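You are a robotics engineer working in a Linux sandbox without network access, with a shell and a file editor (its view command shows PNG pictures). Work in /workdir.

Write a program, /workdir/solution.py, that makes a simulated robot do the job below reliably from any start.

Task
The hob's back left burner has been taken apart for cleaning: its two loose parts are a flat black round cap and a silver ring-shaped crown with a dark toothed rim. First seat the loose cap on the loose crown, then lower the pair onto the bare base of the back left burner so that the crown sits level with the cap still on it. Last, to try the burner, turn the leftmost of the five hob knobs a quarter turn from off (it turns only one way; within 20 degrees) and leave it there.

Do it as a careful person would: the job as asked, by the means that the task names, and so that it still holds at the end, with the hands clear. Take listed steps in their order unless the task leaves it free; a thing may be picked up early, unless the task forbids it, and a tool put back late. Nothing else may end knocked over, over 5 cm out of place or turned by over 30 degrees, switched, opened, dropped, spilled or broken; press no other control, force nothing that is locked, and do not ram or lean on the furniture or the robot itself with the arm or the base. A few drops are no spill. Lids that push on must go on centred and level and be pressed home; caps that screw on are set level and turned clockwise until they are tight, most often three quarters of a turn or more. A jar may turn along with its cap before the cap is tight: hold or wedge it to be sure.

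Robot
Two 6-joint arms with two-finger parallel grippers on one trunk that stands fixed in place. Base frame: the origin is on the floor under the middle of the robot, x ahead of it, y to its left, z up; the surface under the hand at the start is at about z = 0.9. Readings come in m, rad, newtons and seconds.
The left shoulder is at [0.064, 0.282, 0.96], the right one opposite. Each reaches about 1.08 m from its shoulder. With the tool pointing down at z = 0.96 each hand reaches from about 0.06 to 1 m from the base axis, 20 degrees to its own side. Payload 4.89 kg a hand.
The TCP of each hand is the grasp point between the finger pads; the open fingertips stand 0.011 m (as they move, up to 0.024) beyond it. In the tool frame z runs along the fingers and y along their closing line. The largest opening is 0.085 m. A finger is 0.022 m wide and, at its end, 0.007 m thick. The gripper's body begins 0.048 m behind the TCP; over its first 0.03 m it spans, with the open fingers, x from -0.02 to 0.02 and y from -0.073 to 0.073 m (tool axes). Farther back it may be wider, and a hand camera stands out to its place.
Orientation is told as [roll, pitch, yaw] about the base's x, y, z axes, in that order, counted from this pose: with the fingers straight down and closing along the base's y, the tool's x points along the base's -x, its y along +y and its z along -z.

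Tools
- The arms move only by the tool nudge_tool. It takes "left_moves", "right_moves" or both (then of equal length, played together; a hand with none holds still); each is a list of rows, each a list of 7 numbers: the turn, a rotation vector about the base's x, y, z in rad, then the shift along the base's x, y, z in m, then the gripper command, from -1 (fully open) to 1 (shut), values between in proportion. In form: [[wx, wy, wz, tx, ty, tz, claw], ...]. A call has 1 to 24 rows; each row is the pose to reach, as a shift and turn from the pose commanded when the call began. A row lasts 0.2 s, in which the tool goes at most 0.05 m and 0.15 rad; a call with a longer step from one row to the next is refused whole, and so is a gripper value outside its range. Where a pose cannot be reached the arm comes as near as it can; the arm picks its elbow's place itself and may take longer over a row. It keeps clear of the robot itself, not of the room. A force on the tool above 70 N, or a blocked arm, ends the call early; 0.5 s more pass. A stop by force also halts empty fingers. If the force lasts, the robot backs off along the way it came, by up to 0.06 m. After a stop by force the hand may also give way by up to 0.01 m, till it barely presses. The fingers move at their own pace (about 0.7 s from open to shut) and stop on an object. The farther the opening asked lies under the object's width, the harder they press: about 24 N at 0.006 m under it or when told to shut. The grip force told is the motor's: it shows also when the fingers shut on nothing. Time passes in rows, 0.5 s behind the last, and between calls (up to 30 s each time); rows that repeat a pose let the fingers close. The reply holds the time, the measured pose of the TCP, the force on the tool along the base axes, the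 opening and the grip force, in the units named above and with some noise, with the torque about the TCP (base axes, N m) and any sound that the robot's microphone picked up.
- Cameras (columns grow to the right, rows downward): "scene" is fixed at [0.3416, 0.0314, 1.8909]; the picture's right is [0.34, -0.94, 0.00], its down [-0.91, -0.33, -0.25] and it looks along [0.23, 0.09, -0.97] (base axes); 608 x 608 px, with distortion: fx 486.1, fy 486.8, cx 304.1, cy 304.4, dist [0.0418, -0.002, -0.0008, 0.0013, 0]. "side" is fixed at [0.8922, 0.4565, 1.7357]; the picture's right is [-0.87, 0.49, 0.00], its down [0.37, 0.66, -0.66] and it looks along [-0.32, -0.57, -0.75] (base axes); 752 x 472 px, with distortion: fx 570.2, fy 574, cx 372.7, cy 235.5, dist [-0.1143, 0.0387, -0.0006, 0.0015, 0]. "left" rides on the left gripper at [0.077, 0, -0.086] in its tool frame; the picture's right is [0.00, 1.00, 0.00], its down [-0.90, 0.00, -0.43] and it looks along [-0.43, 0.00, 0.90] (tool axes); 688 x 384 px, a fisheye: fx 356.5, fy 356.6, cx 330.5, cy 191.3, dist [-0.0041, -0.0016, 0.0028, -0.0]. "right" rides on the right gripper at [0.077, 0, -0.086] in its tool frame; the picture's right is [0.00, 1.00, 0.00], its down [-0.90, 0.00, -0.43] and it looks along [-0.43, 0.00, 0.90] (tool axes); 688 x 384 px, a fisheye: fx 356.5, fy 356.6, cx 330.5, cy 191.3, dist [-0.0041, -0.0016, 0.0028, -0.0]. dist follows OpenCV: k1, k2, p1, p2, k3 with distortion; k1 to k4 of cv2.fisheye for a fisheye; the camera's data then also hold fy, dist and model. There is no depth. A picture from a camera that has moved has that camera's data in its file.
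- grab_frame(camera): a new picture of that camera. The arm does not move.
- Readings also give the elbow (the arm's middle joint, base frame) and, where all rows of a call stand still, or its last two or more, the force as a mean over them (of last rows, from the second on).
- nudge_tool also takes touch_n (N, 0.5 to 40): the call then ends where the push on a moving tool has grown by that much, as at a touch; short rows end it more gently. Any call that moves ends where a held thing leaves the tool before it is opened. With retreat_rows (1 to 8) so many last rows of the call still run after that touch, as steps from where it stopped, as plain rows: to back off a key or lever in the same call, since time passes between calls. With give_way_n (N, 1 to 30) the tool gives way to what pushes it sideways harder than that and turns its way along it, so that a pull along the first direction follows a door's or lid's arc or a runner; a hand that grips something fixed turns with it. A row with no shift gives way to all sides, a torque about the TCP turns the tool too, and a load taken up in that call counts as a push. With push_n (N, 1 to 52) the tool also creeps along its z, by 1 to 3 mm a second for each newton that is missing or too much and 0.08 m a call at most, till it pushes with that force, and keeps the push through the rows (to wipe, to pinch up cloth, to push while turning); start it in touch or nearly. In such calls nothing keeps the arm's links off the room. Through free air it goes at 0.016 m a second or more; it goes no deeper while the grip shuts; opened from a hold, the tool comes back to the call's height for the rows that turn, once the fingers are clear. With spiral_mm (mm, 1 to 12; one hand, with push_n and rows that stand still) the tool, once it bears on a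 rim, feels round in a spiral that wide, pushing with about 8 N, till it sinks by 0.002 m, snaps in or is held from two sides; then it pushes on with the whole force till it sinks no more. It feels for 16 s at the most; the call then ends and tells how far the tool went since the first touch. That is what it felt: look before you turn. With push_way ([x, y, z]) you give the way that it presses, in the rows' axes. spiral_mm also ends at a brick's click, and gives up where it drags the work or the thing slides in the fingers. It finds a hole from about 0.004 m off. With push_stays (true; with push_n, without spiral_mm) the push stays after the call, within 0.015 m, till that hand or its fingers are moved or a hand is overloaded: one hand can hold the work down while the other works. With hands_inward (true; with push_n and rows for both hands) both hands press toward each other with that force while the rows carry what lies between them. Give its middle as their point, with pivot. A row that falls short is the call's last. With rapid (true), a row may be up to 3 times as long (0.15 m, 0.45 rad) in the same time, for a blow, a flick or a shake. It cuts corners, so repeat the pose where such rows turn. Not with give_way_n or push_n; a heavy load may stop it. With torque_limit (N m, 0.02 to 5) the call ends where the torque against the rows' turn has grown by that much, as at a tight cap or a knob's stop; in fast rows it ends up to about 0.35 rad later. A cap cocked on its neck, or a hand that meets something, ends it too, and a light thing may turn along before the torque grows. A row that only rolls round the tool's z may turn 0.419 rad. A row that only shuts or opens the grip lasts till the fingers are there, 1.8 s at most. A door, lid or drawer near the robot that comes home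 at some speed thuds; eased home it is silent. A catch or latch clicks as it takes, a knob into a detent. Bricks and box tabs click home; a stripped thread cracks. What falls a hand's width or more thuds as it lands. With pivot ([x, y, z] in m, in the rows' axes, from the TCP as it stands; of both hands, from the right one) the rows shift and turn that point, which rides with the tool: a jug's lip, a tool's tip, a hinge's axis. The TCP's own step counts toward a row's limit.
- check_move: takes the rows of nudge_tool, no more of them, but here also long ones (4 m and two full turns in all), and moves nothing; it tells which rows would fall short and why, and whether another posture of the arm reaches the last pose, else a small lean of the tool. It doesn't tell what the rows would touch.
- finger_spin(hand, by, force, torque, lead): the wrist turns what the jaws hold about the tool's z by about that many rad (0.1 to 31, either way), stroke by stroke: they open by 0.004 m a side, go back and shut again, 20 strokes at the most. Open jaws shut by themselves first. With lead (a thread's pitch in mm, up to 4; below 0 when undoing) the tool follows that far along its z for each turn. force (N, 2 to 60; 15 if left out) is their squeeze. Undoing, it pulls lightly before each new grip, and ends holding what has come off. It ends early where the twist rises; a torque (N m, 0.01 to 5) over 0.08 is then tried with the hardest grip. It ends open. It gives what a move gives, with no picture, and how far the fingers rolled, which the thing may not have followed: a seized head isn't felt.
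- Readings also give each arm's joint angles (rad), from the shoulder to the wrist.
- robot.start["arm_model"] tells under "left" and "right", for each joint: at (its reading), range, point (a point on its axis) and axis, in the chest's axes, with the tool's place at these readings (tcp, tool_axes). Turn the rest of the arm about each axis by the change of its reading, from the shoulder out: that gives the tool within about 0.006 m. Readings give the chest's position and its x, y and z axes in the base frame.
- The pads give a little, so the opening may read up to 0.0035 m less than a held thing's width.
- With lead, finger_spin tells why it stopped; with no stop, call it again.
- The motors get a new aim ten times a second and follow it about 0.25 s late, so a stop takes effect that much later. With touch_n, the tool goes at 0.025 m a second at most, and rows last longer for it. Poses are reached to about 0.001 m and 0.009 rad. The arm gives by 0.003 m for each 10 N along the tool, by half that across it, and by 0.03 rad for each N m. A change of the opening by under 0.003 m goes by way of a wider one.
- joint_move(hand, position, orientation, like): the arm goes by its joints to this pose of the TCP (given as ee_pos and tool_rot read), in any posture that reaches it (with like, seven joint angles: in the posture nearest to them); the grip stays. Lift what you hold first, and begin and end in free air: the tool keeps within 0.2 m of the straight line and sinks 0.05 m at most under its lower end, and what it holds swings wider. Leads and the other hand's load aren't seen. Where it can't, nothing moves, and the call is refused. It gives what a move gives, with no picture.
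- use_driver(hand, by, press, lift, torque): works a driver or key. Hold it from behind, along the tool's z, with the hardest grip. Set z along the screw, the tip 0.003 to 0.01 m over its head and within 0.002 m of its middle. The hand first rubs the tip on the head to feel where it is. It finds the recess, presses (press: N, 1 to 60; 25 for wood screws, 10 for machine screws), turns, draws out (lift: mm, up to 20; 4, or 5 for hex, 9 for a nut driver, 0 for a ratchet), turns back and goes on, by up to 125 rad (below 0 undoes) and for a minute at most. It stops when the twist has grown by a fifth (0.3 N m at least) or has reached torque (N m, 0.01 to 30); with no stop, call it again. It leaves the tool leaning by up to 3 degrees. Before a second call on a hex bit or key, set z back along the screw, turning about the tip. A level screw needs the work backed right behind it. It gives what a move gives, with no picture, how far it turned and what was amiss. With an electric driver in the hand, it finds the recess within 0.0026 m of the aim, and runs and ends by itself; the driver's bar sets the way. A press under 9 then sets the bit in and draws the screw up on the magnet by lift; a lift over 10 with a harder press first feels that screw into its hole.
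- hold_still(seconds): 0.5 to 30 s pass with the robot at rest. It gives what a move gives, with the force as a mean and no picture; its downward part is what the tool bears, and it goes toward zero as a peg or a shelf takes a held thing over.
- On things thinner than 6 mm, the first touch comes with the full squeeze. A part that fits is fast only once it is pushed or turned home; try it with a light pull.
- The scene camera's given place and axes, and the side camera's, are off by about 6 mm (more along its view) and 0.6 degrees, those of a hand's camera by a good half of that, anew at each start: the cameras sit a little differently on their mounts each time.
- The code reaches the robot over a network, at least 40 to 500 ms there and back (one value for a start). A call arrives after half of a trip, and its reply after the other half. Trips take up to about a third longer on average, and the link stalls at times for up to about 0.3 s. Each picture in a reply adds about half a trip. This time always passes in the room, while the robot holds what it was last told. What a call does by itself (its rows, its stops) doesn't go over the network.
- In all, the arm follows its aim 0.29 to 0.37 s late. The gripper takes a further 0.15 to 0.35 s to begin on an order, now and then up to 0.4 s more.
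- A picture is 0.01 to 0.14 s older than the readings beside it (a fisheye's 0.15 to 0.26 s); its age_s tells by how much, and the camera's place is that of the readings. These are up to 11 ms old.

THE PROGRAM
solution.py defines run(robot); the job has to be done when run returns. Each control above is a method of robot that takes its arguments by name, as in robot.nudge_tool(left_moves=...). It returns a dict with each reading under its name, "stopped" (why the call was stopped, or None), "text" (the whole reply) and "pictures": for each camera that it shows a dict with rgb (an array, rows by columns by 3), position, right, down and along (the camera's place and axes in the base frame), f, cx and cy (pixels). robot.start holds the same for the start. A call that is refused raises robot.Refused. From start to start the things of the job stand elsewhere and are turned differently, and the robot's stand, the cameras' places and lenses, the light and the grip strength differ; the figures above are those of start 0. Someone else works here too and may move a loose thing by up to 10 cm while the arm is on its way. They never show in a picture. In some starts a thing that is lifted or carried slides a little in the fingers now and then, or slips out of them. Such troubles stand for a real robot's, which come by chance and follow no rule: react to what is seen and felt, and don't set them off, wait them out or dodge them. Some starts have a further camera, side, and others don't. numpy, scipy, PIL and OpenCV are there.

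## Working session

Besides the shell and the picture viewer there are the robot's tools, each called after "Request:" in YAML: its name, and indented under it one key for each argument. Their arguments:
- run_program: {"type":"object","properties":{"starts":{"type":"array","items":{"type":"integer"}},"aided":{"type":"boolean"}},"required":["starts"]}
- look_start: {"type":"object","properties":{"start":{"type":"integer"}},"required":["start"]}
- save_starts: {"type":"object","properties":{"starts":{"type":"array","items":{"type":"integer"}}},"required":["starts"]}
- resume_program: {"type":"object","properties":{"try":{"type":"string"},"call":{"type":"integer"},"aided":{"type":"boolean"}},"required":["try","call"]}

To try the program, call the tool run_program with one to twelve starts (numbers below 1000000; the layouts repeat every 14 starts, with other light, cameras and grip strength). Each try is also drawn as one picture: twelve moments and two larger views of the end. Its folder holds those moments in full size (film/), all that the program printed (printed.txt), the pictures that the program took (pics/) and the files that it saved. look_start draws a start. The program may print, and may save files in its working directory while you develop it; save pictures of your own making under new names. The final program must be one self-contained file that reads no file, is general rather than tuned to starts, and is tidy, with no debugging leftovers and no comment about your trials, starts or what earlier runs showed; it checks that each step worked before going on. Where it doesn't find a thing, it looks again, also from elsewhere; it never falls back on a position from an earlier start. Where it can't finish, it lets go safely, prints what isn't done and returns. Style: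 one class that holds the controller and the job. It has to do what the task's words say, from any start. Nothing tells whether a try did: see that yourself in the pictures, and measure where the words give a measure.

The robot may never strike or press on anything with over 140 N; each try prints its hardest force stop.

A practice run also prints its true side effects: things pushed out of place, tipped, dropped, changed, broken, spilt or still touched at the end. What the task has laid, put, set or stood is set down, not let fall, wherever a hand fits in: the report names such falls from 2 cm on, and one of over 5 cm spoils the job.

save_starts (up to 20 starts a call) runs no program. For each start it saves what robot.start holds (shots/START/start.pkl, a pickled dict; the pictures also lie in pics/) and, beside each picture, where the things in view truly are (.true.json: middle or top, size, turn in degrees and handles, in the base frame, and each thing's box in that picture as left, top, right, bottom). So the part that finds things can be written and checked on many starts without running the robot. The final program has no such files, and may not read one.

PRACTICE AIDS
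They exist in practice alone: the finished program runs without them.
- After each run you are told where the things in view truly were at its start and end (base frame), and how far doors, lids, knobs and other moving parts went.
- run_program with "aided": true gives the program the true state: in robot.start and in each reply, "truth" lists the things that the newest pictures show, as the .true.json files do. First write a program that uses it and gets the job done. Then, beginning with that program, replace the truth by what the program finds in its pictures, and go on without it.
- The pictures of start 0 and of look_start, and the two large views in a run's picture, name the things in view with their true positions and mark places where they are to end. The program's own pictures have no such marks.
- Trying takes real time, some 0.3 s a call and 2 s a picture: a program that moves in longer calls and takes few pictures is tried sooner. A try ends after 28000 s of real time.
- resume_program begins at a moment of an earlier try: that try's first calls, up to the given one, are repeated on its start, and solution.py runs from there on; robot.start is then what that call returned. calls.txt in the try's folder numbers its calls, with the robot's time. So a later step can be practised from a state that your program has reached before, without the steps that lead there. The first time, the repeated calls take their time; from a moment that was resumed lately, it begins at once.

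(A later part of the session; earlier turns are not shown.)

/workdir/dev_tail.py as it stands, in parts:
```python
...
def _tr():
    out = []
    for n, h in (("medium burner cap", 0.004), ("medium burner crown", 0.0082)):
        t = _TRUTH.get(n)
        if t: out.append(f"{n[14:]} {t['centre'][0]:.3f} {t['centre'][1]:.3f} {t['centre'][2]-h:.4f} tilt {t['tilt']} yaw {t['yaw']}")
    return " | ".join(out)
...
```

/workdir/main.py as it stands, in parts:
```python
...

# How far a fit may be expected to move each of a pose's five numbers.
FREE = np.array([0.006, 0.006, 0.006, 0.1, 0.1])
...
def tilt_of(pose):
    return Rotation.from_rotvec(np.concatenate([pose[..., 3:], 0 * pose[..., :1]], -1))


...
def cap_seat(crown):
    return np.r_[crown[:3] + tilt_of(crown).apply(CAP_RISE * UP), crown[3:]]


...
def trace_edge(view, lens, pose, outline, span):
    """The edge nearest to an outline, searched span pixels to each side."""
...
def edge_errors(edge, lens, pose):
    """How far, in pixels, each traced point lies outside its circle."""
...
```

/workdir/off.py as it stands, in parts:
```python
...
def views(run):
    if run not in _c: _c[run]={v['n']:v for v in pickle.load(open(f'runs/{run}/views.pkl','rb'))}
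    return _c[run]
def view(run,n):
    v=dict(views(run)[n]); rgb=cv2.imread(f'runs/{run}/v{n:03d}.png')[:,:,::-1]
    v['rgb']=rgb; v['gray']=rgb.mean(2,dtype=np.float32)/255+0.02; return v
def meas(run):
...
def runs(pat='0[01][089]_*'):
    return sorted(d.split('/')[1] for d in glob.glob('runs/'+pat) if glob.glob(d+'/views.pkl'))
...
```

```bash
cd /workdir && cat off.py o5.py; tail -3 runs/013_start12/log.txt | cut -c1-200; cat runs/013_start16/printed.txt | tail -3
```

```text
import re,pickle,glob,cv2,numpy as np
import main as M
np.set_printoptions(precision=4,suppress=True,linewidth=200)
_c={}
def views(run):
    if run not in _c: _c[run]={v['n']:v for v in pickle.load(open(f'runs/{run}/views.pkl','rb'))}
    return _c[run]
def view(run,n):
    v=dict(views(run)[n]); rgb=cv2.imread(f'runs/{run}/v{n:03d}.png')[:,:,::-1]
    v['rgb']=rgb; v['gray']=rgb.mean(2,dtype=np.float32)/255+0.02; return v
def meas(run):
    out=[]
    for l in open(f'runs/{run}/log.txt'):
        m=re.match(r'   MEAS (\w+) v\[([\d, ]+)\] guess (\S+) (\S+) (\S+) t\((\S+) (\S+)\) -> (\S+) (\S+) (\S+) t\((\S+) (\S+)\) share (\S+)',l)
        if m:
            f=[float(x) for x in m.groups()[2:]]
            P=lambda a:np.r_[a[:3],np.radians(a[3:5])]
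            out.append(dict(run=run,kind=m[1],ns=[int(x) for x in m[2].split(',')],guess=P(f[:5]),pose=P(f[5:10]),share=f[10]))
    return out
def runs(pat='0[01][089]_*'):
    return sorted(d.split('/')[1] for d in glob.glob('runs/'+pat) if glob.glob(d+'/views.pkl'))
def overlay(v,lens,shape,pose,z=4,half=None,span=2.5):
    px=np.concatenate([M.outline_points(v,lens,pose,c,90)[0] for s,c in shape])
    c=(px.min(0)+px.max(0))/2; half=half or int((px.max(0)-px.min(0)).max()/2+14)
    x0,y0=int(c[0]-half),int(c[1]-half)
    img=(255*(v['rgb']/255.)**0.55).astype(np.uint8)[:,:,::-1]
    z=420/(2*half)
    A=np.array([[z,0,-x0*z],[0,z,-y0*z]],float)
    im=cv2.warpAffine(img,A,(420,420),flags=cv2.INTER_CUBIC)
    for o in shape:
        e=M.trace_edge(v,lens,pose,o,span); err=M.edge_errors(e,lens,pose)
        eye,ax=M.camera_pose(v,lens); p=M.project(v,lens,eye+e['rays']@ax)
        for q,r in zip(p,err): cv2.circle(im,tuple(int(round(k)) for k in (q-[x0,y0])*z),1,(0,255,0) if abs(r)<1.2 else (0,0,255),-1)
    for q in px: im[int(np.clip((q[1]-y0)*z,0,419)),int(np.clip((q[0]-x0)*z,0,419))]=(255,255,0)
    return im
def sheet(ims,cols,out):
    while len(ims)%cols: ims.append(0*ims[0])
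    cv2.imwrite(out,np.vstack([np.hstack(ims[i:i+cols]) for i in range(0,len(ims),cols)]))
from off import *
from o3 import sets
import sys,time
from multiprocessing import Pool
def desc(pose,t,w): return f"z{(pose[2]-w)*1e3:5.1f} t{np.degrees(np.hypot(*pose[3:])):4.1f} d{(pose[0]-t['centre'][0])*1e3:5.1f}{(pose[1]-t['centre'][1])*1e3:5.1f}"
def job(a):
    m,t=a; vs=[view(m['run'],n) for n in m['ns']]; lens=vs[0]['lens']; w=vs[0]['worktop']
    s=f"{m['run'][:3]}_{m['run'][9:]:3} {m['ns'][0]:4} true z{(t['centre'][2]-.904)*1e3:3.0f} t{t['tilt']:2}"
    for seed in (None,0,1):
        if seed is None: pose,_,share=M.fit_shape(vs,lens,M.CAP,m['guess'],M.FREE,(8,4,2.5))
        else:
            r=M.rough_pose(vs,lens,M.CAP,m['guess'],M.FREE,seed); pose,_,share=M.fit_shape(vs,lens,M.CAP,r,M.FREE,(5,2.5))
        c=M.outline_contrast(vs,lens,M.CAP,pose[None],3)[0]/3
        s+=f" | {share:.2f} c{c:.2f} "+desc(pose,t,w)
    return s
if __name__=='__main__':
    S=[(m,t) for m,t in sets() if t and (0.918<t['centre'][2]<0.93 or m['run'][-1] in '79')]
    with Pool() as p:
        for s in sorted(p.map(job,S),key=lambda s:s[s.find('true z'):][:13]): print(s)
                  ^^^^^^^^^^^^^^^^^^^^^^^^^^^^^^^^^^^
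SystemError: too many calls

                  ^^^^^^^^^^^^^^^^^^^^^^^^^^^^^^^^^^^
SystemError: too many calls
```

```bash
cd /workdir && cat > o6.py <<'E'
from off import *
from multiprocessing import Pool
def cases():
    out=[]
    for r in runs('01[0-9]_*')+runs('009_*'):
        ms=meas(r)
        for a,b in zip(ms,ms[1:]):
            if b['kind']=='PAIR' and len(b['ns'])==3 and a['kind']=='CAP':
                T={}
                for n in b['ns']: T.update(views(r)[n]['truth'])
                c,k=T.get('medium burner cap'),T.get('medium burner crown')
                if c and k: out.append((a,b,c,k))
    return out
def stats(vs,lens,shape,pose,span=4):
    es=[M.trace_edge(v,lens,pose,shape[0],span) for v in vs]
    er=[M.edge_errors(e,lens,pose) for e in es]
    sh=[(abs(x)<1.2).sum()/max(e['expected'],36) for x,e in zip(er,es)]
    return es,er,sh
def job(t):
    a,b,c,k=t; vs=[view(b['run'],n) for n in b['ns']]; lens=vs[0]['lens']
    d=np.array(c['centre'])-k['centre']
    pair=b['pose']; n=M.tilt_of(pair).apply(M.UP); off=d-(d@n)*n
    es,er,sh=stats(vs,lens,M.PAIR,pair,2.5)
    # the rim alone (near side) and the cap's top alone (far side), each fitted for itself
    rim=[];top=[]
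    for e,x in zip(es,er):
        near=e['circle'][:,0]>0.038
        rim.append((abs(x[near])<1.2).sum()); top.append((abs(x[~near])<1.2).sum())
    cap=a['pose']; seat=M.cap_seat(pair)
    return (round((d@n)*1e3,1),f"{b['run'][:3]}_{b['run'][9:]:3} {b['ns'][0]:4} at {k['centre'][0]:.2f} {k['centre'][1]:5.2f} rise {(d@n)*1e3:4.1f} off {np.linalg.norm(off)*1e3:4.1f} tilt {c['tilt']:2} {k['tilt']:2} | min {min(sh):.2f} mean {np.mean(sh):.2f} rim {rim} top {top} | cap {a['share']:.2f} gap {np.linalg.norm((cap-seat)[:3])*1e3:.1f} {np.degrees(np.linalg.norm((cap-seat)[3:])):.1f}",min(sh))
if __name__=='__main__':
    with Pool() as p: R=p.map(job,cases())
    print(len(R))
    for r in sorted(R,key=lambda r:r[2]):
        if 0.45<r[2]<0.86: print(r[1])
E
python3 o6.py
```

```text
250
011_4    454 at 0.45  0.10 rise 11.8 off 11.0 tilt  0  0 | min 0.46 mean 0.59 rim [np.int64(25), np.int64(9), np.int64(19)] top [np.int64(38), np.int64(32), np.int64(35)] | cap 0.58 gap 2.6 1.5
013_16   270 at 0.85  0.08 rise  4.4 off 66.7 tilt 12 16 | min 0.46 mean 0.57 rim [np.int64(36), np.int64(26), np.int64(16)] top [np.int64(22), np.int64(30), np.int64(25)] | cap 0.68 gap 1.0 3.0
011_4    885 at 0.45  0.10 rise 11.8 off 11.0 tilt  0  0 | min 0.47 mean 0.54 rim [np.int64(18), np.int64(8), np.int64(19)] top [np.int64(35), np.int64(34), np.int64(31)] | cap 0.60 gap 2.7 2.3
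011_6     82 at 0.40  0.08 rise 10.8 off  4.7 tilt  4  0 | min 0.47 mean 0.56 rim [np.int64(33), np.int64(22), np.int64(16)] top [np.int64(31), np.int64(22), np.int64(26)] | cap 0.56 gap 1.7 2.3
011_7    384 at 0.45  0.10 rise 12.6 off  5.5 tilt  4  0 | min 0.47 mean 0.60 rim [np.int64(22), np.int64(7), np.int64(22)] top [np.int64(38), np.int64(35), np.int64(38)] | cap 0.60 gap 2.8 2.3
011_7    531 at 0.45  0.10 rise 12.6 off  5.4 tilt  4  0 | min 0.47 mean 0.51 rim [np.int64(18), np.int64(8), np.int64(18)] top [np.int64(32), np.int64(34), np.int64(27)] | cap 0.59 gap 2.9 1.3
011_7   1054 at 0.45  0.10 rise 12.6 off  5.5 tilt  4  0 | min 0.47 mean 0.57 rim [np.int64(20), np.int64(8), np.int64(20)] top [np.int64(39), np.int64(34), np.int64(32)] | cap 0.60 gap 3.2 2.1
011_8    473 at 0.45  0.15 rise 11.3 off  8.2 tilt  4  0 | min 0.47 mean 0.51 rim [np.int64(26), np.int64(12), np.int64(14)] top [np.int64(23), np.int64(30), np.int64(33)] | cap 0.54 gap 2.7 3.0
011_4    401 at 0.45  0.10 rise 11.8 off 11.0 tilt  0  0 | min 0.48 mean 0.56 rim [np.int64(22), np.int64(7), np.int64(16)] top [np.int64(39), np.int64(36), np.int64(32)] | cap 0.64 gap 3.0 2.9
011_4    803 at 0.45  0.10 rise 11.8 off 11.0 tilt  0  0 | min 0.48 mean 0.53 rim [np.int64(20), np.int64(9), np.int64(16)] top [np.int64(35), np.int64(34), np.int64(29)] | cap 0.60 gap 2.5 1.8
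011_4    933 at 0.45  0.10 rise 11.7 off 11.1 tilt  0  0 | min 0.48 mean 0.57 rim [np.int64(23), np.int64(8), np.int64(16)] top [np.int64(39), np.int64(35), np.int64(32)] | cap 0.64 gap 2.6 2.5
011_7   1172 at 0.45  0.10 rise 12.6 off  5.5 tilt  4  0 | min 0.48 mean 0.60 rim [np.int64(28), np.int64(7), np.int64(20)] top [np.int64(40), np.int64(36), np.int64(32)] | cap 0.61 gap 2.6 1.6
011_8     65 at 0.45  0.15 rise 10.7 off  4.0 tilt  3  0 | min 0.48 mean 0.60 rim [np.int64(20), np.int64(29), np.int64(29)] top [np.int64(23), np.int64(26), np.int64(34)] | cap 0.52 gap 1.2 3.2
011_8    289 at 0.45  0.15 rise 11.4 off  8.0 tilt  4  0 | min 0.48 mean 0.63 rim [np.int64(27), np.int64(8), np.int64(20)] top [np.int64(39), np.int64(35), np.int64(40)] | cap 0.51 gap 2.5 1.6
011_8   1000 at 0.45  0.15 rise 11.2 off  8.2 tilt  4  0 | min 0.48 mean 0.51 rim [np.int64(24), np.int64(17), np.int64(21)] top [np.int64(19), np.int64(30), np.int64(28)] | cap 0.53 gap 1.9 2.4
011_4    312 at 0.45  0.10 rise 11.7 off 11.1 tilt  0  0 | min 0.49 mean 0.58 rim [np.int64(23), np.int64(7), np.int64(20)] top [np.int64(39), np.int64(37), np.int64(31)] | cap 0.59 gap 3.6 3.9
011_4    720 at 0.45  0.10 rise 11.8 off 11.0 tilt  0  0 | min 0.49 mean 0.58 rim [np.int64(23), np.int64(8), np.int64(19)] top [np.int64(38), np.int64(36), np.int64(32)] | cap 0.60 gap 2.4 2.4
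011_4   1004 at 0.45  0.10 rise 11.8 off 11.0 tilt  0  0 | min 0.49 mean 0.58 rim [np.int64(21), np.int64(9), np.int64(21)] top [np.int64(38), np.int64(35), np.int64(33)] | cap 0.59 gap 3.1 1.5
011_7    549 at 0.45  0.10 rise 12.6 off  5.5 tilt  4  0 | min 0.49 mean 0.62 rim [np.int64(27), np.int64(9), np.int64(19)] top [np.int64(40), np.int64(35), np.int64(37)] | cap 0.62 gap 3.1 1.9
011_7    768 at 0.45  0.10 rise 12.6 off  5.5 tilt  4  0 | min 0.49 mean 0.63 rim [np.int64(26), np.int64(7), np.int64(20)] top [np.int64(41), np.int64(37), np.int64(40)] | cap 0.63 gap 3.1 3.5
011_7   1142 at 0.45  0.10 rise 12.6 off  5.5 tilt  4  0 | min 0.49 mean 0.60 rim [np.int64(24), np.int64(9), np.int64(20)] top [np.int64(41), np.int64(35), np.int64(32)] | cap 0.63 gap 3.7 4.0
011_8    214 at 0.45  0.15 rise 11.5 off  7.9 tilt  4  0 | min 0.49 mean 0.61 rim [np.int64(23), np.int64(25), np.int64(23)] top [np.int64(21), np.int64(44), np.int64(28)] | cap 0.46 gap 1.6 3.3
011_8    313 at 0.45  0.15 rise 11.3 off  8.1 tilt  4  0 | min 0.49 mean 0.55 rim [np.int64(25), np.int64(18), np.int64(18)] top [np.int64(19), np.int64(33), np.int64(35)] | cap 0.59 gap 1.6 1.9
011_8    361 at 0.45  0.15 rise 11.2 off  8.3 tilt  4  0 | min 0.49 mean 0.53 rim [np.int64(21), np.int64(20), np.int64(19)] top [np.int64(27), np.int64(30), np.int64(25)] | cap 0.57 gap 4.3 2.1
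011_8    579 at 0.45  0.15 rise 11.2 off  8.2 tilt  4  0 | min 0.49 mean 0.54 rim [np.int64(20), np.int64(18), np.int64(24)] top [np.int64(24), np.int64(35), np.int64(26)] | cap 0.57 gap 4.3 1.9
012_7     74 at 0.45  0.10 rise 11.6 off  5.1 tilt  4  0 | min 0.49 mean 0.59 rim [np.int64(21), np.int64(30), np.int64(28)] top [np.int64(23), np.int64(25), np.int64(32)] | cap 0.46 gap 1.7 0.6
011_4    204 at 0.45  0.10 rise 11.8 off 11.0 tilt  0  0 | min 0.50 mean 0.53 rim [np.int64(20), np.int64(9), np.int64(17)] top [np.int64(33), np.int64(36), np.int64(29)] | cap 0.61 gap 2.6 2.5
011_4    561 at 0.45  0.10 rise 11.7 off 11.1 tilt  0  0 | min 0.50 mean 0.59 rim [np.int64(25), np.int64(9), np.int64(18)] top [np.int64(38), np.int64(36), np.int64(34)] | cap 0.61 gap 2.3 1.6
011_4    696 at 0.45  0.10 rise 11.8 off 11.0 tilt  0  0 | min 0.50 mean 0.57 rim [np.int64(21), np.int64(8), np.int64(20)] top [np.int64(39), np.int64(37), np.int64(28)] | cap 0.61 gap 2.8 2.2
011_4    980 at 0.45  0.10 rise 11.7 off 11.1 tilt  0  0 | min 0.50 mean 0.64 rim [np.int64(25), np.int64(10), np.int64(22)] top [np.int64(38), np.int64(35), np.int64(42)] | cap 0.58 gap 2.3 1.9
011_4   1075 at 0.45  0.10 rise 12.8 off  9.8 tilt  0  0 | min 0.50 mean 0.59 rim [np.int64(20), np.int64(16), np.int64(15)] top [np.int64(37), np.int64(40), np.int64(30)] | cap 0.61 gap 1.9 1.6
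011_7    573 at 0.45  0.10 rise 12.6 off  5.4 tilt  4  0 | min 0.50 mean 0.55 rim [np.int64(19), np.int64(10), np.int64(16)] top [np.int64(37), np.int64(35), np.int64(32)] | cap 0.60 gap 2.3 1.8
011_7   1113 at 0.45  0.10 rise 12.3 off  6.1 tilt  4  0 | min 0.50 mean 0.59 rim [np.int64(17), np.int64(15), np.int64(19)] top [np.int64(38), np.int64(30), np.int64(41)] | cap 0.61 gap 2.4 1.6
011_8    740 at 0.45  0.15 rise 11.2 off  8.3 tilt  4  0 | min 0.50 mean 0.54 rim [np.int64(20), np.int64(12), np.int64(17)] top [np.int64(27), np.int64(43), np.int64(28)] | cap 0.47 gap 1.9 2.3
011_8    970 at 0.45  0.15 rise 11.2 off  8.3 tilt  4  0 | min 0.50 mean 0.55 rim [np.int64(15), np.int64(13), np.int64(11)] top [np.int64(30), np.int64(42), np.int64(38)] | cap 0.56 gap 1.4 2.2
011_8   1083 at 0.45  0.15 rise 11.3 off  8.2 tilt  4  0 | min 0.50 mean 0.53 rim [np.int64(22), np.int64(17), np.int64(22)] top [np.int64(23), np.int64(30), np.int64(30)] | cap 0.52 gap 1.9 1.9
011_8   1107 at 0.45  0.15 rise 11.2 off  8.3 tilt  4  0 | min 0.50 mean 0.54 rim [np.int64(15), np.int64(14), np.int64(12)] top [np.int64(30), np.int64(41), np.int64(34)] | cap 0.54 gap 1.7 2.3
011_4    121 at 0.45  0.10 rise 11.7 off 11.1 tilt  0  0 | min 0.51 mean 0.56 rim [np.int64(22), np.int64(10), np.int64(17)] top [np.int64(36), np.int64(36), np.int64(29)] | cap 0.60 gap 2.5 2.2
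011_4    496 at 0.45  0.10 rise 12.7 off  9.9 tilt  0  0 | min 0.51 mean 0.56 rim [np.int64(16), np.int64(14), np.int64(17)] top [np.int64(30), np.int64(41), np.int64(33)] | cap 0.61 gap 2.3 1.8
011_4    649 at 0.45  0.10 rise 11.7 off 11.1 tilt  0  0 | min 0.51 mean 0.58 rim [np.int64(22), np.int64(9), np.int64(17)] top [np.int64(37), np.int64(37), np.int64(35)] | cap 0.59 gap 2.0 1.8
011_4    773 at 0.45  0.10 rise 12.8 off  9.8 tilt  0  0 | min 0.51 mean 0.58 rim [np.int64(17), np.int64(14), np.int64(14)] top [np.int64(38), np.int64(41), np.int64(32)] | cap 0.60 gap 2.6 1.6
011_4   1046 at 0.45  0.10 rise 11.8 off 10.9 tilt  0  0 | min 0.51 mean 0.57 rim [np.int64(21), np.int64(13), np.int64(13)] top [np.int64(37), np.int64(37), np.int64(33)] | cap 0.63 gap 2.3 2.7
011_7    159 at 0.45  0.10 rise 12.4 off  6.0 tilt  4  0 | min 0.51 mean 0.58 rim [np.int64(11), np.int64(13), np.int64(20)] top [np.int64(35), np.int64(37), np.int64(40)] | cap 0.61 gap 3.3 1.7
011_8    337 at 0.45  0.15 rise 11.2 off  8.3 tilt  4  0 | min 0.51 mean 0.54 rim [np.int64(21), np.int64(19), np.int64(22)] top [np.int64(25), np.int64(33), np.int64(26)] | cap 0.57 gap 2.8 2.2
011_8    555 at 0.45  0.15 rise 11.3 off  8.2 tilt  4  0 | min 0.51 mean 0.54 rim [np.int64(23), np.int64(18), np.int64(23)] top [np.int64(27), np.int64(28), np.int64(27)] | cap 0.54 gap 2.6 1.8
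011_8    810 at 0.45  0.15 rise 11.2 off  8.3 tilt  4  0 | min 0.51 mean 0.54 rim [np.int64(17), np.int64(18), np.int64(21)] top [np.int64(29), np.int64(33), np.int64(28)] | cap 0.48 gap 2.6 3.0
011_8    917 at 0.45  0.15 rise 11.2 off  8.2 tilt  4  0 | min 0.51 mean 0.53 rim [np.int64(21), np.int64(17), np.int64(21)] top [np.int64(26), np.int64(32), np.int64(25)] | cap 0.60 gap 3.6 1.5
011_8   1029 at 0.45  0.15 rise 11.3 off  8.2 tilt  4  0 | min 0.51 mean 0.54 rim [np.int64(20), np.int64(18), np.int64(21)] top [np.int64(26), np.int64(31), np.int64(30)] | cap 0.56 gap 2.4 1.7
011_8   1053 at 0.45  0.15 rise 11.2 off  8.2 tilt  4  0 | min 0.51 mean 0.53 rim [np.int64(22), np.int64(15), np.int64(22)] top [np.int64(27), np.int64(34), np.int64(24)] | cap 0.58 gap 3.0 1.7
011_8   1137 at 0.45  0.15 rise 11.3 off  8.1 tilt  4  0 | min 0.51 mean 0.60 rim [np.int64(21), np.int64(17), np.int64(17)] top [np.int64(25), np.int64(38), np.int64(44)] | cap 0.57 gap 1.3 1.9
011_4    614 at 0.45  0.10 rise 11.7 off 11.1 tilt  0  0 | min 0.52 mean 0.60 rim [np.int64(22), np.int64(10), np.int64(20)] top [np.int64(39), np.int64(37), np.int64(34)] | cap 0.60 gap 2.6 2.0
011_4    744 at 0.45  0.10 rise 12.6 off 10.0 tilt  0  0 | min 0.52 mean 0.60 rim [np.int64(14), np.int64(17), np.int64(20)] top [np.int64(33), np.int64(36), np.int64(43)] | cap 0.60 gap 4.4 2.2
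011_4    868 at 0.45  0.10 rise 11.7 off 11.1 tilt  0  0 | min 0.52 mean 0.61 rim [np.int64(22), np.int64(8), np.int64(17)] top [np.int64(39), np.int64(39), np.int64(39)] | cap 0.61 gap 2.9 3.1
011_4    909 at 0.45  0.10 rise 11.7 off 11.1 tilt  0  0 | min 0.52 mean 0.61 rim [np.int64(25), np.int64(9), np.int64(21)] top [np.int64(39), np.int64(38), np.int64(32)] | cap 0.60 gap 2.6 2.2
011_4   1022 at 0.45  0.10 rise 11.8 off 11.0 tilt  0  0 | min 0.52 mean 0.54 rim [np.int64(15), np.int64(10), np.int64(18)] top [np.int64(38), np.int64(37), np.int64(29)] | cap 0.62 gap 2.5 2.4
011_7    366 at 0.45  0.10 rise 12.6 off  5.4 tilt  4  0 | min 0.52 mean 0.55 rim [np.int64(20), np.int64(9), np.int64(18)] top [np.int64(34), np.int64(39), np.int64(29)] | cap 0.63 gap 4.0 4.6
011_8    107 at 0.45  0.15 rise 11.7 off 20.2 tilt  0  0 | min 0.52 mean 0.57 rim [np.int64(29), np.int64(23), np.int64(23)] top [np.int64(18), np.int64(34), np.int64(28)] | cap 0.53 gap 1.4 1.8
011_8    182 at 0.45  0.15 rise 11.8 off  7.4 tilt  4  0 | min 0.52 mean 0.64 rim [np.int64(27), np.int64(37), np.int64(38)] top [np.int64(44), np.int64(10), np.int64(18)] | cap 0.44 gap 3.9 1.2
011_8    254 at 0.45  0.15 rise 11.4 off  8.1 tilt  4  0 | min 0.52 mean 0.56 rim [np.int64(27), np.int64(15), np.int64(17)] top [np.int64(20), np.int64(34), np.int64(39)] | cap 0.56 gap 1.4 1.6
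011_8    391 at 0.45  0.15 rise 11.3 off  8.1 tilt  4  0 | min 0.52 mean 0.59 rim [np.int64(26), np.int64(11), np.int64(19)] top [np.int64(23), np.int64(36), np.int64(43)] | cap 0.57 gap 1.4 1.8
011_8    444 at 0.45  0.15 rise 11.2 off  8.2 tilt  4  0 | min 0.52 mean 0.54 rim [np.int64(21), np.int64(18), np.int64(22)] top [np.int64(27), np.int64(29), np.int64(29)] | cap 0.57 gap 3.6 1.4
011_8    608 at 0.45  0.15 rise 11.2 off  8.3 tilt  4  0 | min 0.52 mean 0.55 rim [np.int64(14), np.int64(13), np.int64(12)] top [np.int64(33), np.int64(40), np.int64(37)] | cap 0.54 gap 1.0 2.0
011_8    680 at 0.45  0.15 rise 11.3 off  8.2 tilt  4  0 | min 0.52 mean 0.54 rim [np.int64(23), np.int64(17), np.int64(23)] top [np.int64(27), np.int64(32), np.int64(24)] | cap 0.56 gap 4.1 1.8
011_8    710 at 0.45  0.15 rise 11.3 off  8.2 tilt  4  0 | min 0.52 mean 0.58 rim [np.int64(22), np.int64(13), np.int64(16)] top [np.int64(25), np.int64(42), np.int64(38)] | cap 0.52 gap 1.9 2.4
011_8    869 at 0.45  0.15 rise 11.2 off  8.2 tilt  4  0 | min 0.52 mean 0.54 rim [np.int64(20), np.int64(19), np.int64(21)] top [np.int64(27), np.int64(32), np.int64(27)] | cap 0.57 gap 2.6 2.1
011_8    893 at 0.45  0.15 rise 11.3 off  8.2 tilt  4  0 | min 0.52 mean 0.56 rim [np.int64(21), np.int64(18), np.int64(23)] top [np.int64(26), np.int64(37), np.int64(26)] | cap 0.52 gap 2.7 2.4
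011_8    946 at 0.45  0.15 rise 11.2 off  8.2 tilt  4  0 | min 0.52 mean 0.55 rim [np.int64(21), np.int64(18), np.int64(24)] top [np.int64(26), np.int64(33), np.int64(26)] | cap 0.60 gap 2.8 1.8
011_8   1161 at 0.45  0.15 rise 11.3 off  8.2 tilt  4  0 | min 0.52 mean 0.54 rim [np.int64(23), np.int64(17), np.int64(22)] top [np.int64(26), np.int64(30), np.int64(27)] | cap 0.57 gap 3.2 1.5
012_24   141 at 0.45  0.05 rise 22.4 off 54.4 tilt 17  0 | min 0.52 mean 0.54 rim [np.int64(19), np.int64(16), np.int64(13)] top [np.int64(30), np.int64(35), np.int64(34)] | cap 0.66 gap 1.4 2.2
011_4    228 at 0.45  0.10 rise 12.6 off 10.0 tilt  0  0 | min 0.53 mean 0.59 rim [np.int64(13), np.int64(16), np.int64(19)] top [np.int64(35), np.int64(36), np.int64(39)] | cap 0.61 gap 2.9 1.6
011_4    341 at 0.45  0.10 rise 12.7 off  9.9 tilt  0  0 | min 0.53 mean 0.57 rim [np.int64(15), np.int64(15), np.int64(17)] top [np.int64(33), np.int64(41), np.int64(33)] | cap 0.61 gap 2.2 1.6
011_4    430 at 0.45  0.10 rise 12.7 off  9.9 tilt  0  0 | min 0.53 mean 0.56 rim [np.int64(15), np.int64(14), np.int64(17)] top [np.int64(35), np.int64(40), np.int64(31)] | cap 0.63 gap 3.1 2.3
011_4    832 at 0.45  0.10 rise 11.8 off 11.0 tilt  0  0 | min 0.53 mean 0.62 rim [np.int64(22), np.int64(8), np.int64(16)] top [np.int64(40), np.int64(40), np.int64(42)] | cap 0.61 gap 2.2 2.5
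011_7    875 at 0.45  0.10 rise 12.3 off  6.1 tilt  4  0 | min 0.53 mean 0.57 rim [np.int64(13), np.int64(15), np.int64(17)] top [np.int64(35), np.int64(43), np.int64(32)] | cap 0.62 gap 2.8 1.7
011_8    193 at 0.45  0.15 rise 11.6 off  7.7 tilt  4  0 | min 0.53 mean 0.59 rim [np.int64(32), np.int64(33), np.int64(29)] top [np.int64(20), np.int64(15), np.int64(31)] | cap 0.46 gap 3.1 1.9
011_8    415 at 0.45  0.15 rise 11.2 off  8.2 tilt  4  0 | min 0.53 mean 0.54 rim [np.int64(22), np.int64(17), np.int64(22)] top [np.int64(26), np.int64(32), np.int64(27)] | cap 0.57 gap 3.6 1.6
011_8    632 at 0.45  0.15 rise 11.3 off  8.2 tilt  4  0 | min 0.53 mean 0.55 rim [np.int64(22), np.int64(18), np.int64(23)] top [np.int64(26), np.int64(33), np.int64(27)] | cap 0.56 gap 2.5 1.9
011_8    840 at 0.45  0.15 rise 11.2 off  8.3 tilt  4  0 | min 0.53 mean 0.54 rim [np.int64(22), np.int64(19), np.int64(20)] top [np.int64(26), np.int64(32), np.int64(28)] | cap 0.51 gap 2.4 2.8
< truncated lines 80-99 >
...80 at 0.45  0.10 rise 12.7 off 10.0 tilt  0  0 | min 0.58 mean 0.60 rim [np.int64(14), np.int64(15), np.int64(18)] top [np.int64(38), np.int64(39), np.int64(37)] | cap 0.62 gap 3.6 2.2
011_4    282 at 0.45  0.10 rise 12.7 off  9.9 tilt  0  0 | min 0.58 mean 0.60 rim [np.int64(16), np.int64(15), np.int64(18)] top [np.int64(36), np.int64(40), np.int64(37)] | cap 0.59 gap 1.9 1.7
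011_7    307 at 0.45  0.10 rise 12.3 off  6.1 tilt  4  0 | min 0.58 mean 0.60 rim [np.int64(16), np.int64(15), np.int64(18)] top [np.int64(38), np.int64(41), np.int64(34)] | cap 0.61 gap 2.6 1.7
011_7    443 at 0.45  0.10 rise 12.3 off  6.1 tilt  4  0 | min 0.58 mean 0.60 rim [np.int64(15), np.int64(14), np.int64(18)] top [np.int64(38), np.int64(38), np.int64(38)] | cap 0.58 gap 2.3 1.6
011_7    845 at 0.45  0.10 rise 12.4 off  6.0 tilt  4  0 | min 0.58 mean 0.60 rim [np.int64(14), np.int64(17), np.int64(20)] top [np.int64(38), np.int64(39), np.int64(34)] | cap 0.62 gap 2.6 1.6
011_7    994 at 0.45  0.10 rise 12.3 off  6.1 tilt  4  0 | min 0.58 mean 0.59 rim [np.int64(14), np.int64(15), np.int64(19)] top [np.int64(38), np.int64(39), np.int64(34)] | cap 0.60 gap 2.9 2.0
011_4    258 at 0.45  0.10 rise 12.7 off  9.9 tilt  0  0 | min 0.59 mean 0.62 rim [np.int64(20), np.int64(16), np.int64(16)] top [np.int64(39), np.int64(37), np.int64(40)] | cap 0.61 gap 3.1 2.0
011_4    531 at 0.45  0.10 rise 12.8 off  9.9 tilt  0  0 | min 0.59 mean 0.60 rim [np.int64(20), np.int64(15), np.int64(18)] top [np.int64(37), np.int64(38), np.int64(35)] | cap 0.63 gap 2.2 1.6
011_7    277 at 0.45  0.10 rise 12.4 off  6.0 tilt  4  0 | min 0.59 mean 0.61 rim [np.int64(16), np.int64(17), np.int64(19)] top [np.int64(40), np.int64(36), np.int64(37)] | cap 0.62 gap 2.5 1.5
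011_7    337 at 0.45  0.10 rise 12.3 off  6.1 tilt  4  0 | min 0.59 mean 0.61 rim [np.int64(13), np.int64(17), np.int64(18)] top [np.int64(40), np.int64(38), np.int64(38)] | cap 0.62 gap 4.4 2.5
011_7    413 at 0.45  0.10 rise 12.3 off  6.1 tilt  4  0 | min 0.59 mean 0.61 rim [np.int64(16), np.int64(14), np.int64(17)] top [np.int64(39), np.int64(39), np.int64(39)] | cap 0.63 gap 2.6 1.5
011_7    632 at 0.45  0.10 rise 12.3 off  6.0 tilt  4  0 | min 0.59 mean 0.61 rim [np.int64(17), np.int64(15), np.int64(17)] top [np.int64(39), np.int64(40), np.int64(36)] | cap 0.62 gap 2.3 1.7
011_7    828 at 0.45  0.10 rise 12.3 off  6.1 tilt  4  0 | min 0.59 mean 0.61 rim [np.int64(16), np.int64(15), np.int64(18)] top [np.int64(39), np.int64(41), np.int64(35)] | cap 0.61 gap 2.4 1.8
013_12   387 at 0.84  0.07 rise  8.5 off  1.5 tilt 13 13 | min 0.59 mean 0.80 rim [np.int64(36), np.int64(38), np.int64(40)] top [np.int64(17), np.int64(36), np.int64(48)] | cap 0.50 gap 1.3 2.3
011_4    150 at 0.45  0.10 rise 12.7 off  9.9 tilt  0  0 | min 0.60 mean 0.61 rim [np.int64(18), np.int64(15), np.int64(19)] top [np.int64(39), np.int64(39), np.int64(35)] | cap 0.64 gap 2.6 1.6
011_4   1123 at 0.45  0.10 rise 12.7 off  9.9 tilt  0  0 | min 0.60 mean 0.63 rim [np.int64(17), np.int64(16), np.int64(20)] top [np.int64(37), np.int64(42), np.int64(37)] | cap 0.60 gap 3.0 2.6
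011_7    188 at 0.45  0.10 rise 12.3 off  6.1 tilt  4  0 | min 0.60 mean 0.61 rim [np.int64(15), np.int64(17), np.int64(18)] top [np.int64(39), np.int64(38), np.int64(38)] | cap 0.62 gap 2.5 1.5
011_7    218 at 0.45  0.10 rise 12.3 off  6.1 tilt  4  0 | min 0.60 mean 0.62 rim [np.int64(14), np.int64(14), np.int64(20)] top [np.int64(40), np.int64(40), np.int64(39)] | cap 0.60 gap 2.5 1.6
011_7    248 at 0.45  0.10 rise 12.3 off  6.1 tilt  4  0 | min 0.60 mean 0.61 rim [np.int64(15), np.int64(16), np.int64(20)] top [np.int64(39), np.int64(38), np.int64(38)] | cap 0.59 gap 2.5 1.6
011_7    473 at 0.45  0.10 rise 12.3 off  6.1 tilt  4  0 | min 0.60 mean 0.66 rim [np.int64(15), np.int64(24), np.int64(21)] top [np.int64(39), np.int64(37), np.int64(41)] | cap 0.61 gap 4.9 2.1
011_7    602 at 0.45  0.10 rise 12.3 off  6.1 tilt  4  0 | min 0.60 mean 0.62 rim [np.int64(16), np.int64(18), np.int64(19)] top [np.int64(38), np.int64(36), np.int64(41)] | cap 0.63 gap 3.1 1.4
011_7    934 at 0.45  0.10 rise 12.3 off  6.1 tilt  4  0 | min 0.60 mean 0.60 rim [np.int64(15), np.int64(18), np.int64(17)] top [np.int64(40), np.int64(36), np.int64(37)] | cap 0.62 gap 2.9 1.4
011_7   1024 at 0.45  0.10 rise 12.3 off  6.0 tilt  4  0 | min 0.60 mean 0.64 rim [np.int64(16), np.int64(18), np.int64(20)] top [np.int64(38), np.int64(36), np.int64(45)] | cap 0.61 gap 2.9 1.6
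011_8    130 at 0.45  0.15 rise 11.1 off 10.1 tilt  4  0 | min 0.60 mean 0.61 rim [np.int64(11), np.int64(11), np.int64(10)] top [np.int64(43), np.int64(44), np.int64(45)] | cap 0.57 gap 0.3 0.9
011_8    145 at 0.45  0.15 rise 11.0 off 10.4 tilt  4  0 | min 0.60 mean 0.62 rim [np.int64(11), np.int64(13), np.int64(12)] top [np.int64(43), np.int64(44), np.int64(45)] | cap 0.54 gap 0.6 1.9
011_8    203 at 0.45  0.15 rise 11.7 off  7.6 tilt  4  0 | min 0.60 mean 0.69 rim [np.int64(25), np.int64(39), np.int64(39)] top [np.int64(43), np.int64(15), np.int64(26)] | cap 0.43 gap 4.0 1.3
011_4    962 at 0.45  0.10 rise 12.7 off 10.0 tilt  0  0 | min 0.61 mean 0.65 rim [np.int64(22), np.int64(15), np.int64(18)] top [np.int64(39), np.int64(40), np.int64(41)] | cap 0.64 gap 2.2 1.6
011_7   1195 at 0.45  0.10 rise 12.3 off  6.1 tilt  4  0 | min 0.61 mean 0.63 rim [np.int64(18), np.int64(15), np.int64(18)] top [np.int64(38), np.int64(40), np.int64(41)] | cap 0.61 gap 2.5 1.9
011_8   1190 at 0.45  0.15 rise 11.2 off  8.2 tilt  4  0 | min 0.61 mean 0.64 rim [np.int64(22), np.int64(21), np.int64(13)] top [np.int64(33), np.int64(40), np.int64(43)] | cap 0.57 gap 2.1 2.8
012_8     93 at 0.47  0.23 rise 10.9 off  4.5 tilt  3  0 | min 0.61 mean 0.76 rim [np.int64(31), np.int64(35), np.int64(39)] top [np.int64(43), np.int64(20), np.int64(37)] | cap 0.60 gap 2.2 0.5
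013_12   210 at 0.57  0.17 rise  9.0 off  2.1 tilt  0  0 | min 0.61 mean 0.85 rim [np.int64(38), np.int64(40), np.int64(41)] top [np.int64(17), np.int64(48), np.int64(46)] | cap 0.84 gap 1.4 2.1
012_24    74 at 0.45  0.05 rise 10.9 off  3.2 tilt  3  0 | min 0.68 mean 0.77 rim [np.int64(41), np.int64(40), np.int64(39)] top [np.int64(28), np.int64(37), np.int64(22)] | cap 0.59 gap 2.5 0.8
013_16   407 at 0.84  0.08 rise  8.5 off  1.2 tilt 13 13 | min 0.68 mean 0.84 rim [np.int64(35), np.int64(43), np.int64(42)] top [np.int64(26), np.int64(33), np.int64(48)] | cap 0.44 gap 1.4 2.1
013_16   246 at 0.85  0.07 rise  9.7 off  2.0 tilt 15 15 | min 0.69 mean 0.84 rim [np.int64(37), np.int64(42), np.int64(43)] top [np.int64(25), np.int64(33), np.int64(47)] | cap 0.44 gap 1.3 2.1
012_7    193 at 0.85  0.02 rise  9.4 off  0.9 tilt 14 14 | min 0.70 mean 0.86 rim [np.int64(44), np.int64(41), np.int64(42)] top [np.int64(19), np.int64(38), np.int64(48)] | cap 0.71 gap 1.5 2.2
013_12   329 at 0.83  0.08 rise  9.3 off  2.0 tilt  7  7 | min 0.71 mean 0.76 rim [np.int64(40), np.int64(42), np.int64(42)] top [np.int64(24), np.int64(24), np.int64(34)] | cap 0.56 gap 1.2 2.2
013_16   189 at 0.84  0.08 rise  9.4 off  1.2 tilt 12 12 | min 0.72 mean 0.80 rim [np.int64(44), np.int64(41), np.int64(42)] top [np.int64(21), np.int64(32), np.int64(37)] | cap 0.57 gap 1.2 2.3
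013_24   147 at 0.64  0.06 rise  9.0 off  1.1 tilt  2  2 | min 0.74 mean 0.91 rim [np.int64(26), np.int64(42), np.int64(41)] top [np.int64(41), np.int64(48), np.int64(47)] | cap 0.69 gap 1.1 2.3
012_24   284 at 0.85 -0.04 rise  9.5 off  0.9 tilt 15 15 | min 0.76 mean 0.89 rim [np.int64(45), np.int64(42), np.int64(43)] top [np.int64(23), np.int64(45), np.int64(41)] | cap 0.79 gap 1.5 2.1
013_12   309 at 0.45  0.15 rise  9.0 off  1.1 tilt  0  0 | min 0.76 mean 0.85 rim [np.int64(47), np.int64(42), np.int64(41)] top [np.int64(27), np.int64(45), np.int64(27)] | cap 0.63 gap 1.4 2.2
012_24   247 at 0.86 -0.04 rise  9.5 off  0.8 tilt 16 16 | min 0.77 mean 0.89 rim [np.int64(45), np.int64(41), np.int64(42)] top [np.int64(24), np.int64(43), np.int64(44)] | cap 0.79 gap 1.6 2.0
012_4    200 at 0.84  0.03 rise  8.4 off  1.9 tilt 11 11 | min 0.77 mean 0.80 rim [np.int64(44), np.int64(40), np.int64(40)] top [np.int64(25), np.int64(34), np.int64(34)] | cap 0.68 gap 1.5 2.1
013_12   198 at 0.57  0.17 rise  9.0 off  1.2 tilt  0  0 | min 0.77 mean 0.87 rim [np.int64(41), np.int64(39), np.int64(39)] top [np.int64(28), np.int64(45), np.int64(44)] | cap 0.70 gap 1.2 2.1
013_12   344 at 0.83  0.07 rise  8.2 off  1.1 tilt  7  7 | min 0.77 mean 0.80 rim [np.int64(47), np.int64(42), np.int64(42)] top [np.int64(22), np.int64(28), np.int64(34)] | cap 0.63 gap 1.3 2.2
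013_7    110 at 0.84  0.03 rise  9.4 off  1.6 tilt 12 12 | min 0.77 mean 0.87 rim [np.int64(44), np.int64(41), np.int64(41)] top [np.int64(25), np.int64(36), np.int64(48)] | cap 0.71 gap 1.5 2.2
012_24   231 at 0.85 -0.04 rise  9.5 off  0.8 tilt 16 16 | min 0.78 mean 0.87 rim [np.int64(45), np.int64(41), np.int64(42)] top [np.int64(25), np.int64(39), np.int64(44)] | cap 0.81 gap 1.6 2.1
013_7    171 at 0.79  0.07 rise  9.0 off  1.1 tilt  0  0 | min 0.78 mean 0.93 rim [np.int64(43), np.int64(42), np.int64(41)] top [np.int64(27), np.int64(48), np.int64(49)] | cap 0.84 gap 1.3 2.1
012_7    221 at 0.85  0.02 rise  9.5 off  0.8 tilt 15 15 | min 0.79 mean 0.87 rim [np.int64(41), np.int64(40), np.int64(42)] top [np.int64(30), np.int64(35), np.int64(48)] | cap 0.61 gap 1.4 2.3
013_24   167 at 0.84 -0.03 rise  9.4 off  1.7 tilt 12 12 | min 0.79 mean 0.82 rim [np.int64(42), np.int64(41), np.int64(40)] top [np.int64(29), np.int64(37), np.int64(32)] | cap 0.58 gap 1.4 2.6
012_7    208 at 0.85  0.02 rise  9.4 off  1.5 tilt 15 15 | min 0.80 mean 0.87 rim [np.int64(42), np.int64(37), np.int64(41)] top [np.int64(30), np.int64(39), np.int64(47)] | cap 0.60 gap 1.5 2.1
012_7    282 at 0.85  0.02 rise  9.5 off  0.8 tilt 14 14 | min 0.80 mean 0.88 rim [np.int64(45), np.int64(40), np.int64(43)] top [np.int64(27), np.int64(36), np.int64(47)] | cap 0.68 gap 1.4 2.2
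012_7    332 at 0.85  0.03 rise  9.7 off  2.0 tilt 14 14 | min 0.80 mean 0.88 rim [np.int64(45), np.int64(39), np.int64(43)] top [np.int64(30), np.int64(33), np.int64(47)] | cap 0.70 gap 1.4 2.3
012_7    343 at 0.85  0.03 rise  9.7 off  2.1 tilt 14 14 | min 0.80 mean 0.87 rim [np.int64(42), np.int64(40), np.int64(42)] top [np.int64(30), np.int64(32), np.int64(48)] | cap 0.67 gap 1.3 2.2
009_3     92 at 0.45  0.10 rise  9.0 off  1.1 tilt  0  0 | min 0.80 mean 0.84 rim [np.int64(45), np.int64(41), np.int64(39)] top [np.int64(27), np.int64(37), np.int64(37)] | cap 0.60 gap 1.5 1.9
012_7    234 at 0.85  0.02 rise  9.4 off  1.4 tilt 14 14 | min 0.81 mean 0.90 rim [np.int64(44), np.int64(42), np.int64(43)] top [np.int64(29), np.int64(37), np.int64(47)] | cap 0.67 gap 1.4 2.2
012_24   258 at 0.86 -0.04 rise  9.5 off  0.8 tilt 16 16 | min 0.82 mean 0.90 rim [np.int64(46), np.int64(42), np.int64(43)] top [np.int64(28), np.int64(41), np.int64(42)] | cap 0.77 gap 1.5 2.1
012_7    258 at 0.85  0.02 rise  9.4 off  1.3 tilt 14 14 | min 0.82 mean 0.90 rim [np.int64(44), np.int64(41), np.int64(42)] top [np.int64(30), np.int64(38), np.int64(48)] | cap 0.70 gap 1.4 2.2
012_7    271 at 0.85  0.02 rise  9.5 off  0.8 tilt 14 14 | min 0.82 mean 0.88 rim [np.int64(45), np.int64(42), np.int64(41)] top [np.int64(29), np.int64(34), np.int64(47)] | cap 0.70 gap 1.6 2.0
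012_7    295 at 0.85  0.03 rise  9.5 off  0.8 tilt 14 14 | min 0.82 mean 0.89 rim [np.int64(44), np.int64(41), np.int64(42)] top [np.int64(30), np.int64(36), np.int64(48)] | cap 0.71 gap 1.4 2.3
012_8    247 at 0.91  0.09 rise  9.2 off  0.8 tilt 12 12 | min 0.82 mean 0.93 rim [np.int64(42), np.int64(41), np.int64(41)] top [np.int64(32), np.int64(49), np.int64(46)] | cap 0.81 gap 1.6 2.0
013_12   294 at 0.45  0.15 rise  9.0 off  1.5 tilt  0  0 | min 0.82 mean 0.93 rim [np.int64(43), np.int64(43), np.int64(42)] top [np.int64(43), np.int64(47), np.int64(32)] | cap 0.73 gap 1.3 2.4
013_24   184 at 0.79  0.01 rise  9.0 off  1.5 tilt  0  0 | min 0.82 mean 0.92 rim [np.int64(32), np.int64(42), np.int64(41)] top [np.int64(42), np.int64(48), np.int64(43)] | cap 0.71 gap 1.0 2.5
012_24   220 at 0.85 -0.04 rise  9.5 off  0.8 tilt 16 16 | min 0.83 mean 0.90 rim [np.int64(45), np.int64(42), np.int64(43)] top [np.int64(30), np.int64(40), np.int64(44)] | cap 0.79 gap 1.6 2.2
012_24   271 at 0.85 -0.04 rise  9.5 off  0.8 tilt 15 15 | min 0.83 mean 0.90 rim [np.int64(44), np.int64(41), np.int64(42)] top [np.int64(31), np.int64(44), np.int64(42)] | cap 0.78 gap 1.4 2.3
012_7    308 at 0.85  0.03 rise  9.4 off  1.4 tilt 14 14 | min 0.83 mean 0.89 rim [np.int64(45), np.int64(41), np.int64(42)] top [np.int64(30), np.int64(35), np.int64(48)] | cap 0.74 gap 1.4 2.1
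012_7    319 at 0.85  0.03 rise  9.4 off  1.4 tilt 14 14 | min 0.83 mean 0.89 rim [np.int64(45), np.int64(40), np.int64(41)] top [np.int64(30), np.int64(35), np.int64(48)] | cap 0.73 gap 1.5 2.2
013_7    154 at 0.85  0.02 rise  9.7 off  1.9 tilt 14 14 | min 0.83 mean 0.90 rim [np.int64(44), np.int64(41), np.int64(42)] top [np.int64(31), np.int64(37), np.int64(48)] | cap 0.76 gap 1.5 2.2
012_7    245 at 0.85  0.02 rise  9.4 off  1.4 tilt 14 14 | min 0.84 mean 0.90 rim [np.int64(45), np.int64(42), np.int64(42)] top [np.int64(31), np.int64(36), np.int64(47)] | cap 0.72 gap 1.5 2.2
012_7    354 at 0.85  0.03 rise  9.7 off  2.1 tilt 14 14 | min 0.84 mean 0.90 rim [np.int64(44), np.int64(41), np.int64(42)] top [np.int64(33), np.int64(35), np.int64(48)] | cap 0.73 gap 1.3 2.2
013_24   211 at 0.86 -0.04 rise  9.7 off  1.8 tilt 16 16 | min 0.84 mean 0.90 rim [np.int64(43), np.int64(41), np.int64(43)] top [np.int64(33), np.int64(39), np.int64(44)] | cap 0.78 gap 1.6 2.2
013_24   228 at 0.80  0.02 rise  9.0 off  2.1 tilt  0  0 | min 0.84 mean 0.94 rim [np.int64(46), np.int64(41), np.int64(41)] top [np.int64(30), np.int64(46), np.int64(49)] | cap 0.83 gap 1.4 2.1
013_24   265 at 0.79  0.01 rise  9.0 off  2.4 tilt  0  0 | min 0.84 mean 0.93 rim [np.int64(46), np.int64(40), np.int64(41)] top [np.int64(30), np.int64(46), np.int64(48)] | cap 0.81 gap 1.4 2.1
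010_4     62 at 0.45  0.10 rise  9.0 off  1.1 tilt  0  0 | min 0.86 mean 0.91 rim [np.int64(39), np.int64(41), np.int64(39)] top [np.int64(41), np.int64(48), np.int64(38)] | cap 0.46 gap 1.3 2.3
012_8    191 at 0.46  0.23 rise  9.0 off  0.0 tilt  0  0 | min 0.86 mean 0.93 rim [np.int64(43), np.int64(41), np.int64(42)] top [np.int64(44), np.int64(45), np.int64(35)] | cap 0.68 gap 1.3 2.3
013_12   361 at 0.80  0.12 rise  9.0 off  1.1 tilt  0  0 | min 0.86 mean 0.94 rim [np.int64(46), np.int64(42), np.int64(41)] top [np.int64(31), np.int64(46), np.int64(48)] | cap 0.81 gap 1.4 2.1
009_1     77 at 0.45  0.05 rise  9.0 off  0.1 tilt  0  0 | min 0.86 mean 0.93 rim [np.int64(43), np.int64(42), np.int64(42)] top [np.int64(41), np.int64(47), np.int64(35)] | cap 0.73 gap 1.3 2.3
```

```bash
cd /workdir && cat > o7.py <<'E'
from o6 import *
G={}
for a,b,c,k in cases():
    d=np.array(c['centre'])-k['centre']; n=M.tilt_of(b['pose']).apply(M.UP); w=views(b['run'])[b['ns'][0]]['worktop']
    seated=(d@n)<0.0102 and abs(c['tilt']-k['tilt'])<=1 and np.linalg.norm(d)<0.0105
    where='top' if k['centre'][2]<0.9095 else 'base' if abs(k['centre'][2]-.926)<.0011 and k['tilt']<2 else 'odd'
    G.setdefault((where,bool(seated)),[]).append((b['share'],(b['pose'][2]-w)*1e3,np.degrees(np.hypot(*b['pose'][3:]))))
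for g,v in sorted(G.items()):
    v=np.array(v); print(g,len(v),'share',v[:,0].min(),v[:,0].max(),'z',v[:,1].min().round(1),v[:,1].max().round(1),'tilt',v[:,2].min().round(1),v[:,2].max().round(1))
v=np.array(G[('top',False)]); print(v[np.argsort(-v[:,0])][:8].round(2))
print('lowest z',v[np.argsort(v[:,1])][:5].round(2))
E
python3 o7.py; python3 - <<'E'
import re,glob,numpy as np
out=[]
for f in glob.glob('/workdir/runs/01[0-3]_*/log.txt')+glob.glob('/workdir/runs/009_*/log.txt'):
    L=open(f).read().split('\n'); yaw=None; kind=None
    for i,l in enumerate(L):
        m=re.search(r'crown \S+ \S+ \S+ tilt (\d+) yaw (\S+)',l)
        if m: yaw=float(m[2]); tilt=int(m[1])
        if l.startswith('> seat_pair'): kind='P'
        if l.startswith('< seat_pair') or l.startswith('< pick_up'): kind=None
        m=re.search(r'goal \[(.*?)\].* op (\S+) gf (\S+)',l)
        if kind and m and float(m[3])>10:
            g=[float(x) for x in m[1].split()]
            rel=(yaw+90-np.degrees(g[5])+18)%36-18
            if tilt<4: out.append((round(abs(rel)),float(m[2])))
            kind=None
D={}
for r,o in out: D.setdefault(r,[]).append(o)
for r in sorted(D): print(r,len(D[r]),min(D[r]),max(D[r]))
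E
```

```text
('base', True) 19 share 0.91 1.0 z 17.3 17.9 tilt 0.2 0.7
('odd', False) 1 share 0.42 0.42 z -1.4 -1.4 tilt 8.9 8.9
('odd', True) 56 share 0.59 1.0 z 4.7 23.6 tilt 0.5 14.8
('top', False) 145 share 0.36 0.68 z -5.3 6.2 tilt 0.6 18.8
('top', True) 29 share 0.76 0.99 z -0.3 0.5 tilt 0.0 1.0
[[ 0.68 -0.03  1.63]
 [ 0.64  0.54  1.92]
 [ 0.63 -3.69  5.72]
 [ 0.63 -4.59  5.32]
 [ 0.62 -4.09  5.68]
 [ 0.62 -3.92  5.5 ]
 [ 0.61 -3.82  5.55]
 [ 0.6  -3.82  5.46]]
lowest z [[ 0.6  -5.32  4.72]
 [ 0.54 -5.32  4.66]
 [ 0.59 -5.02  4.98]
 [ 0.56 -5.02  4.88]
 [ 0.52 -4.79  5.16]]
0 16 0.0785 0.0789
1 10 0.0786 0.079
2 5 0.0787 0.079
3 3 0.0788 0.0788
4 4 0.0765 0.0785
5 1 0.0783 0.0783
6 2 0.0781 0.0787
7 1 0.0781 0.0781
10 1 0.0768 0.0768
15 1 0.075 0.075
16 1 0.0751 0.0751
18 1 0.0745 0.0745
```

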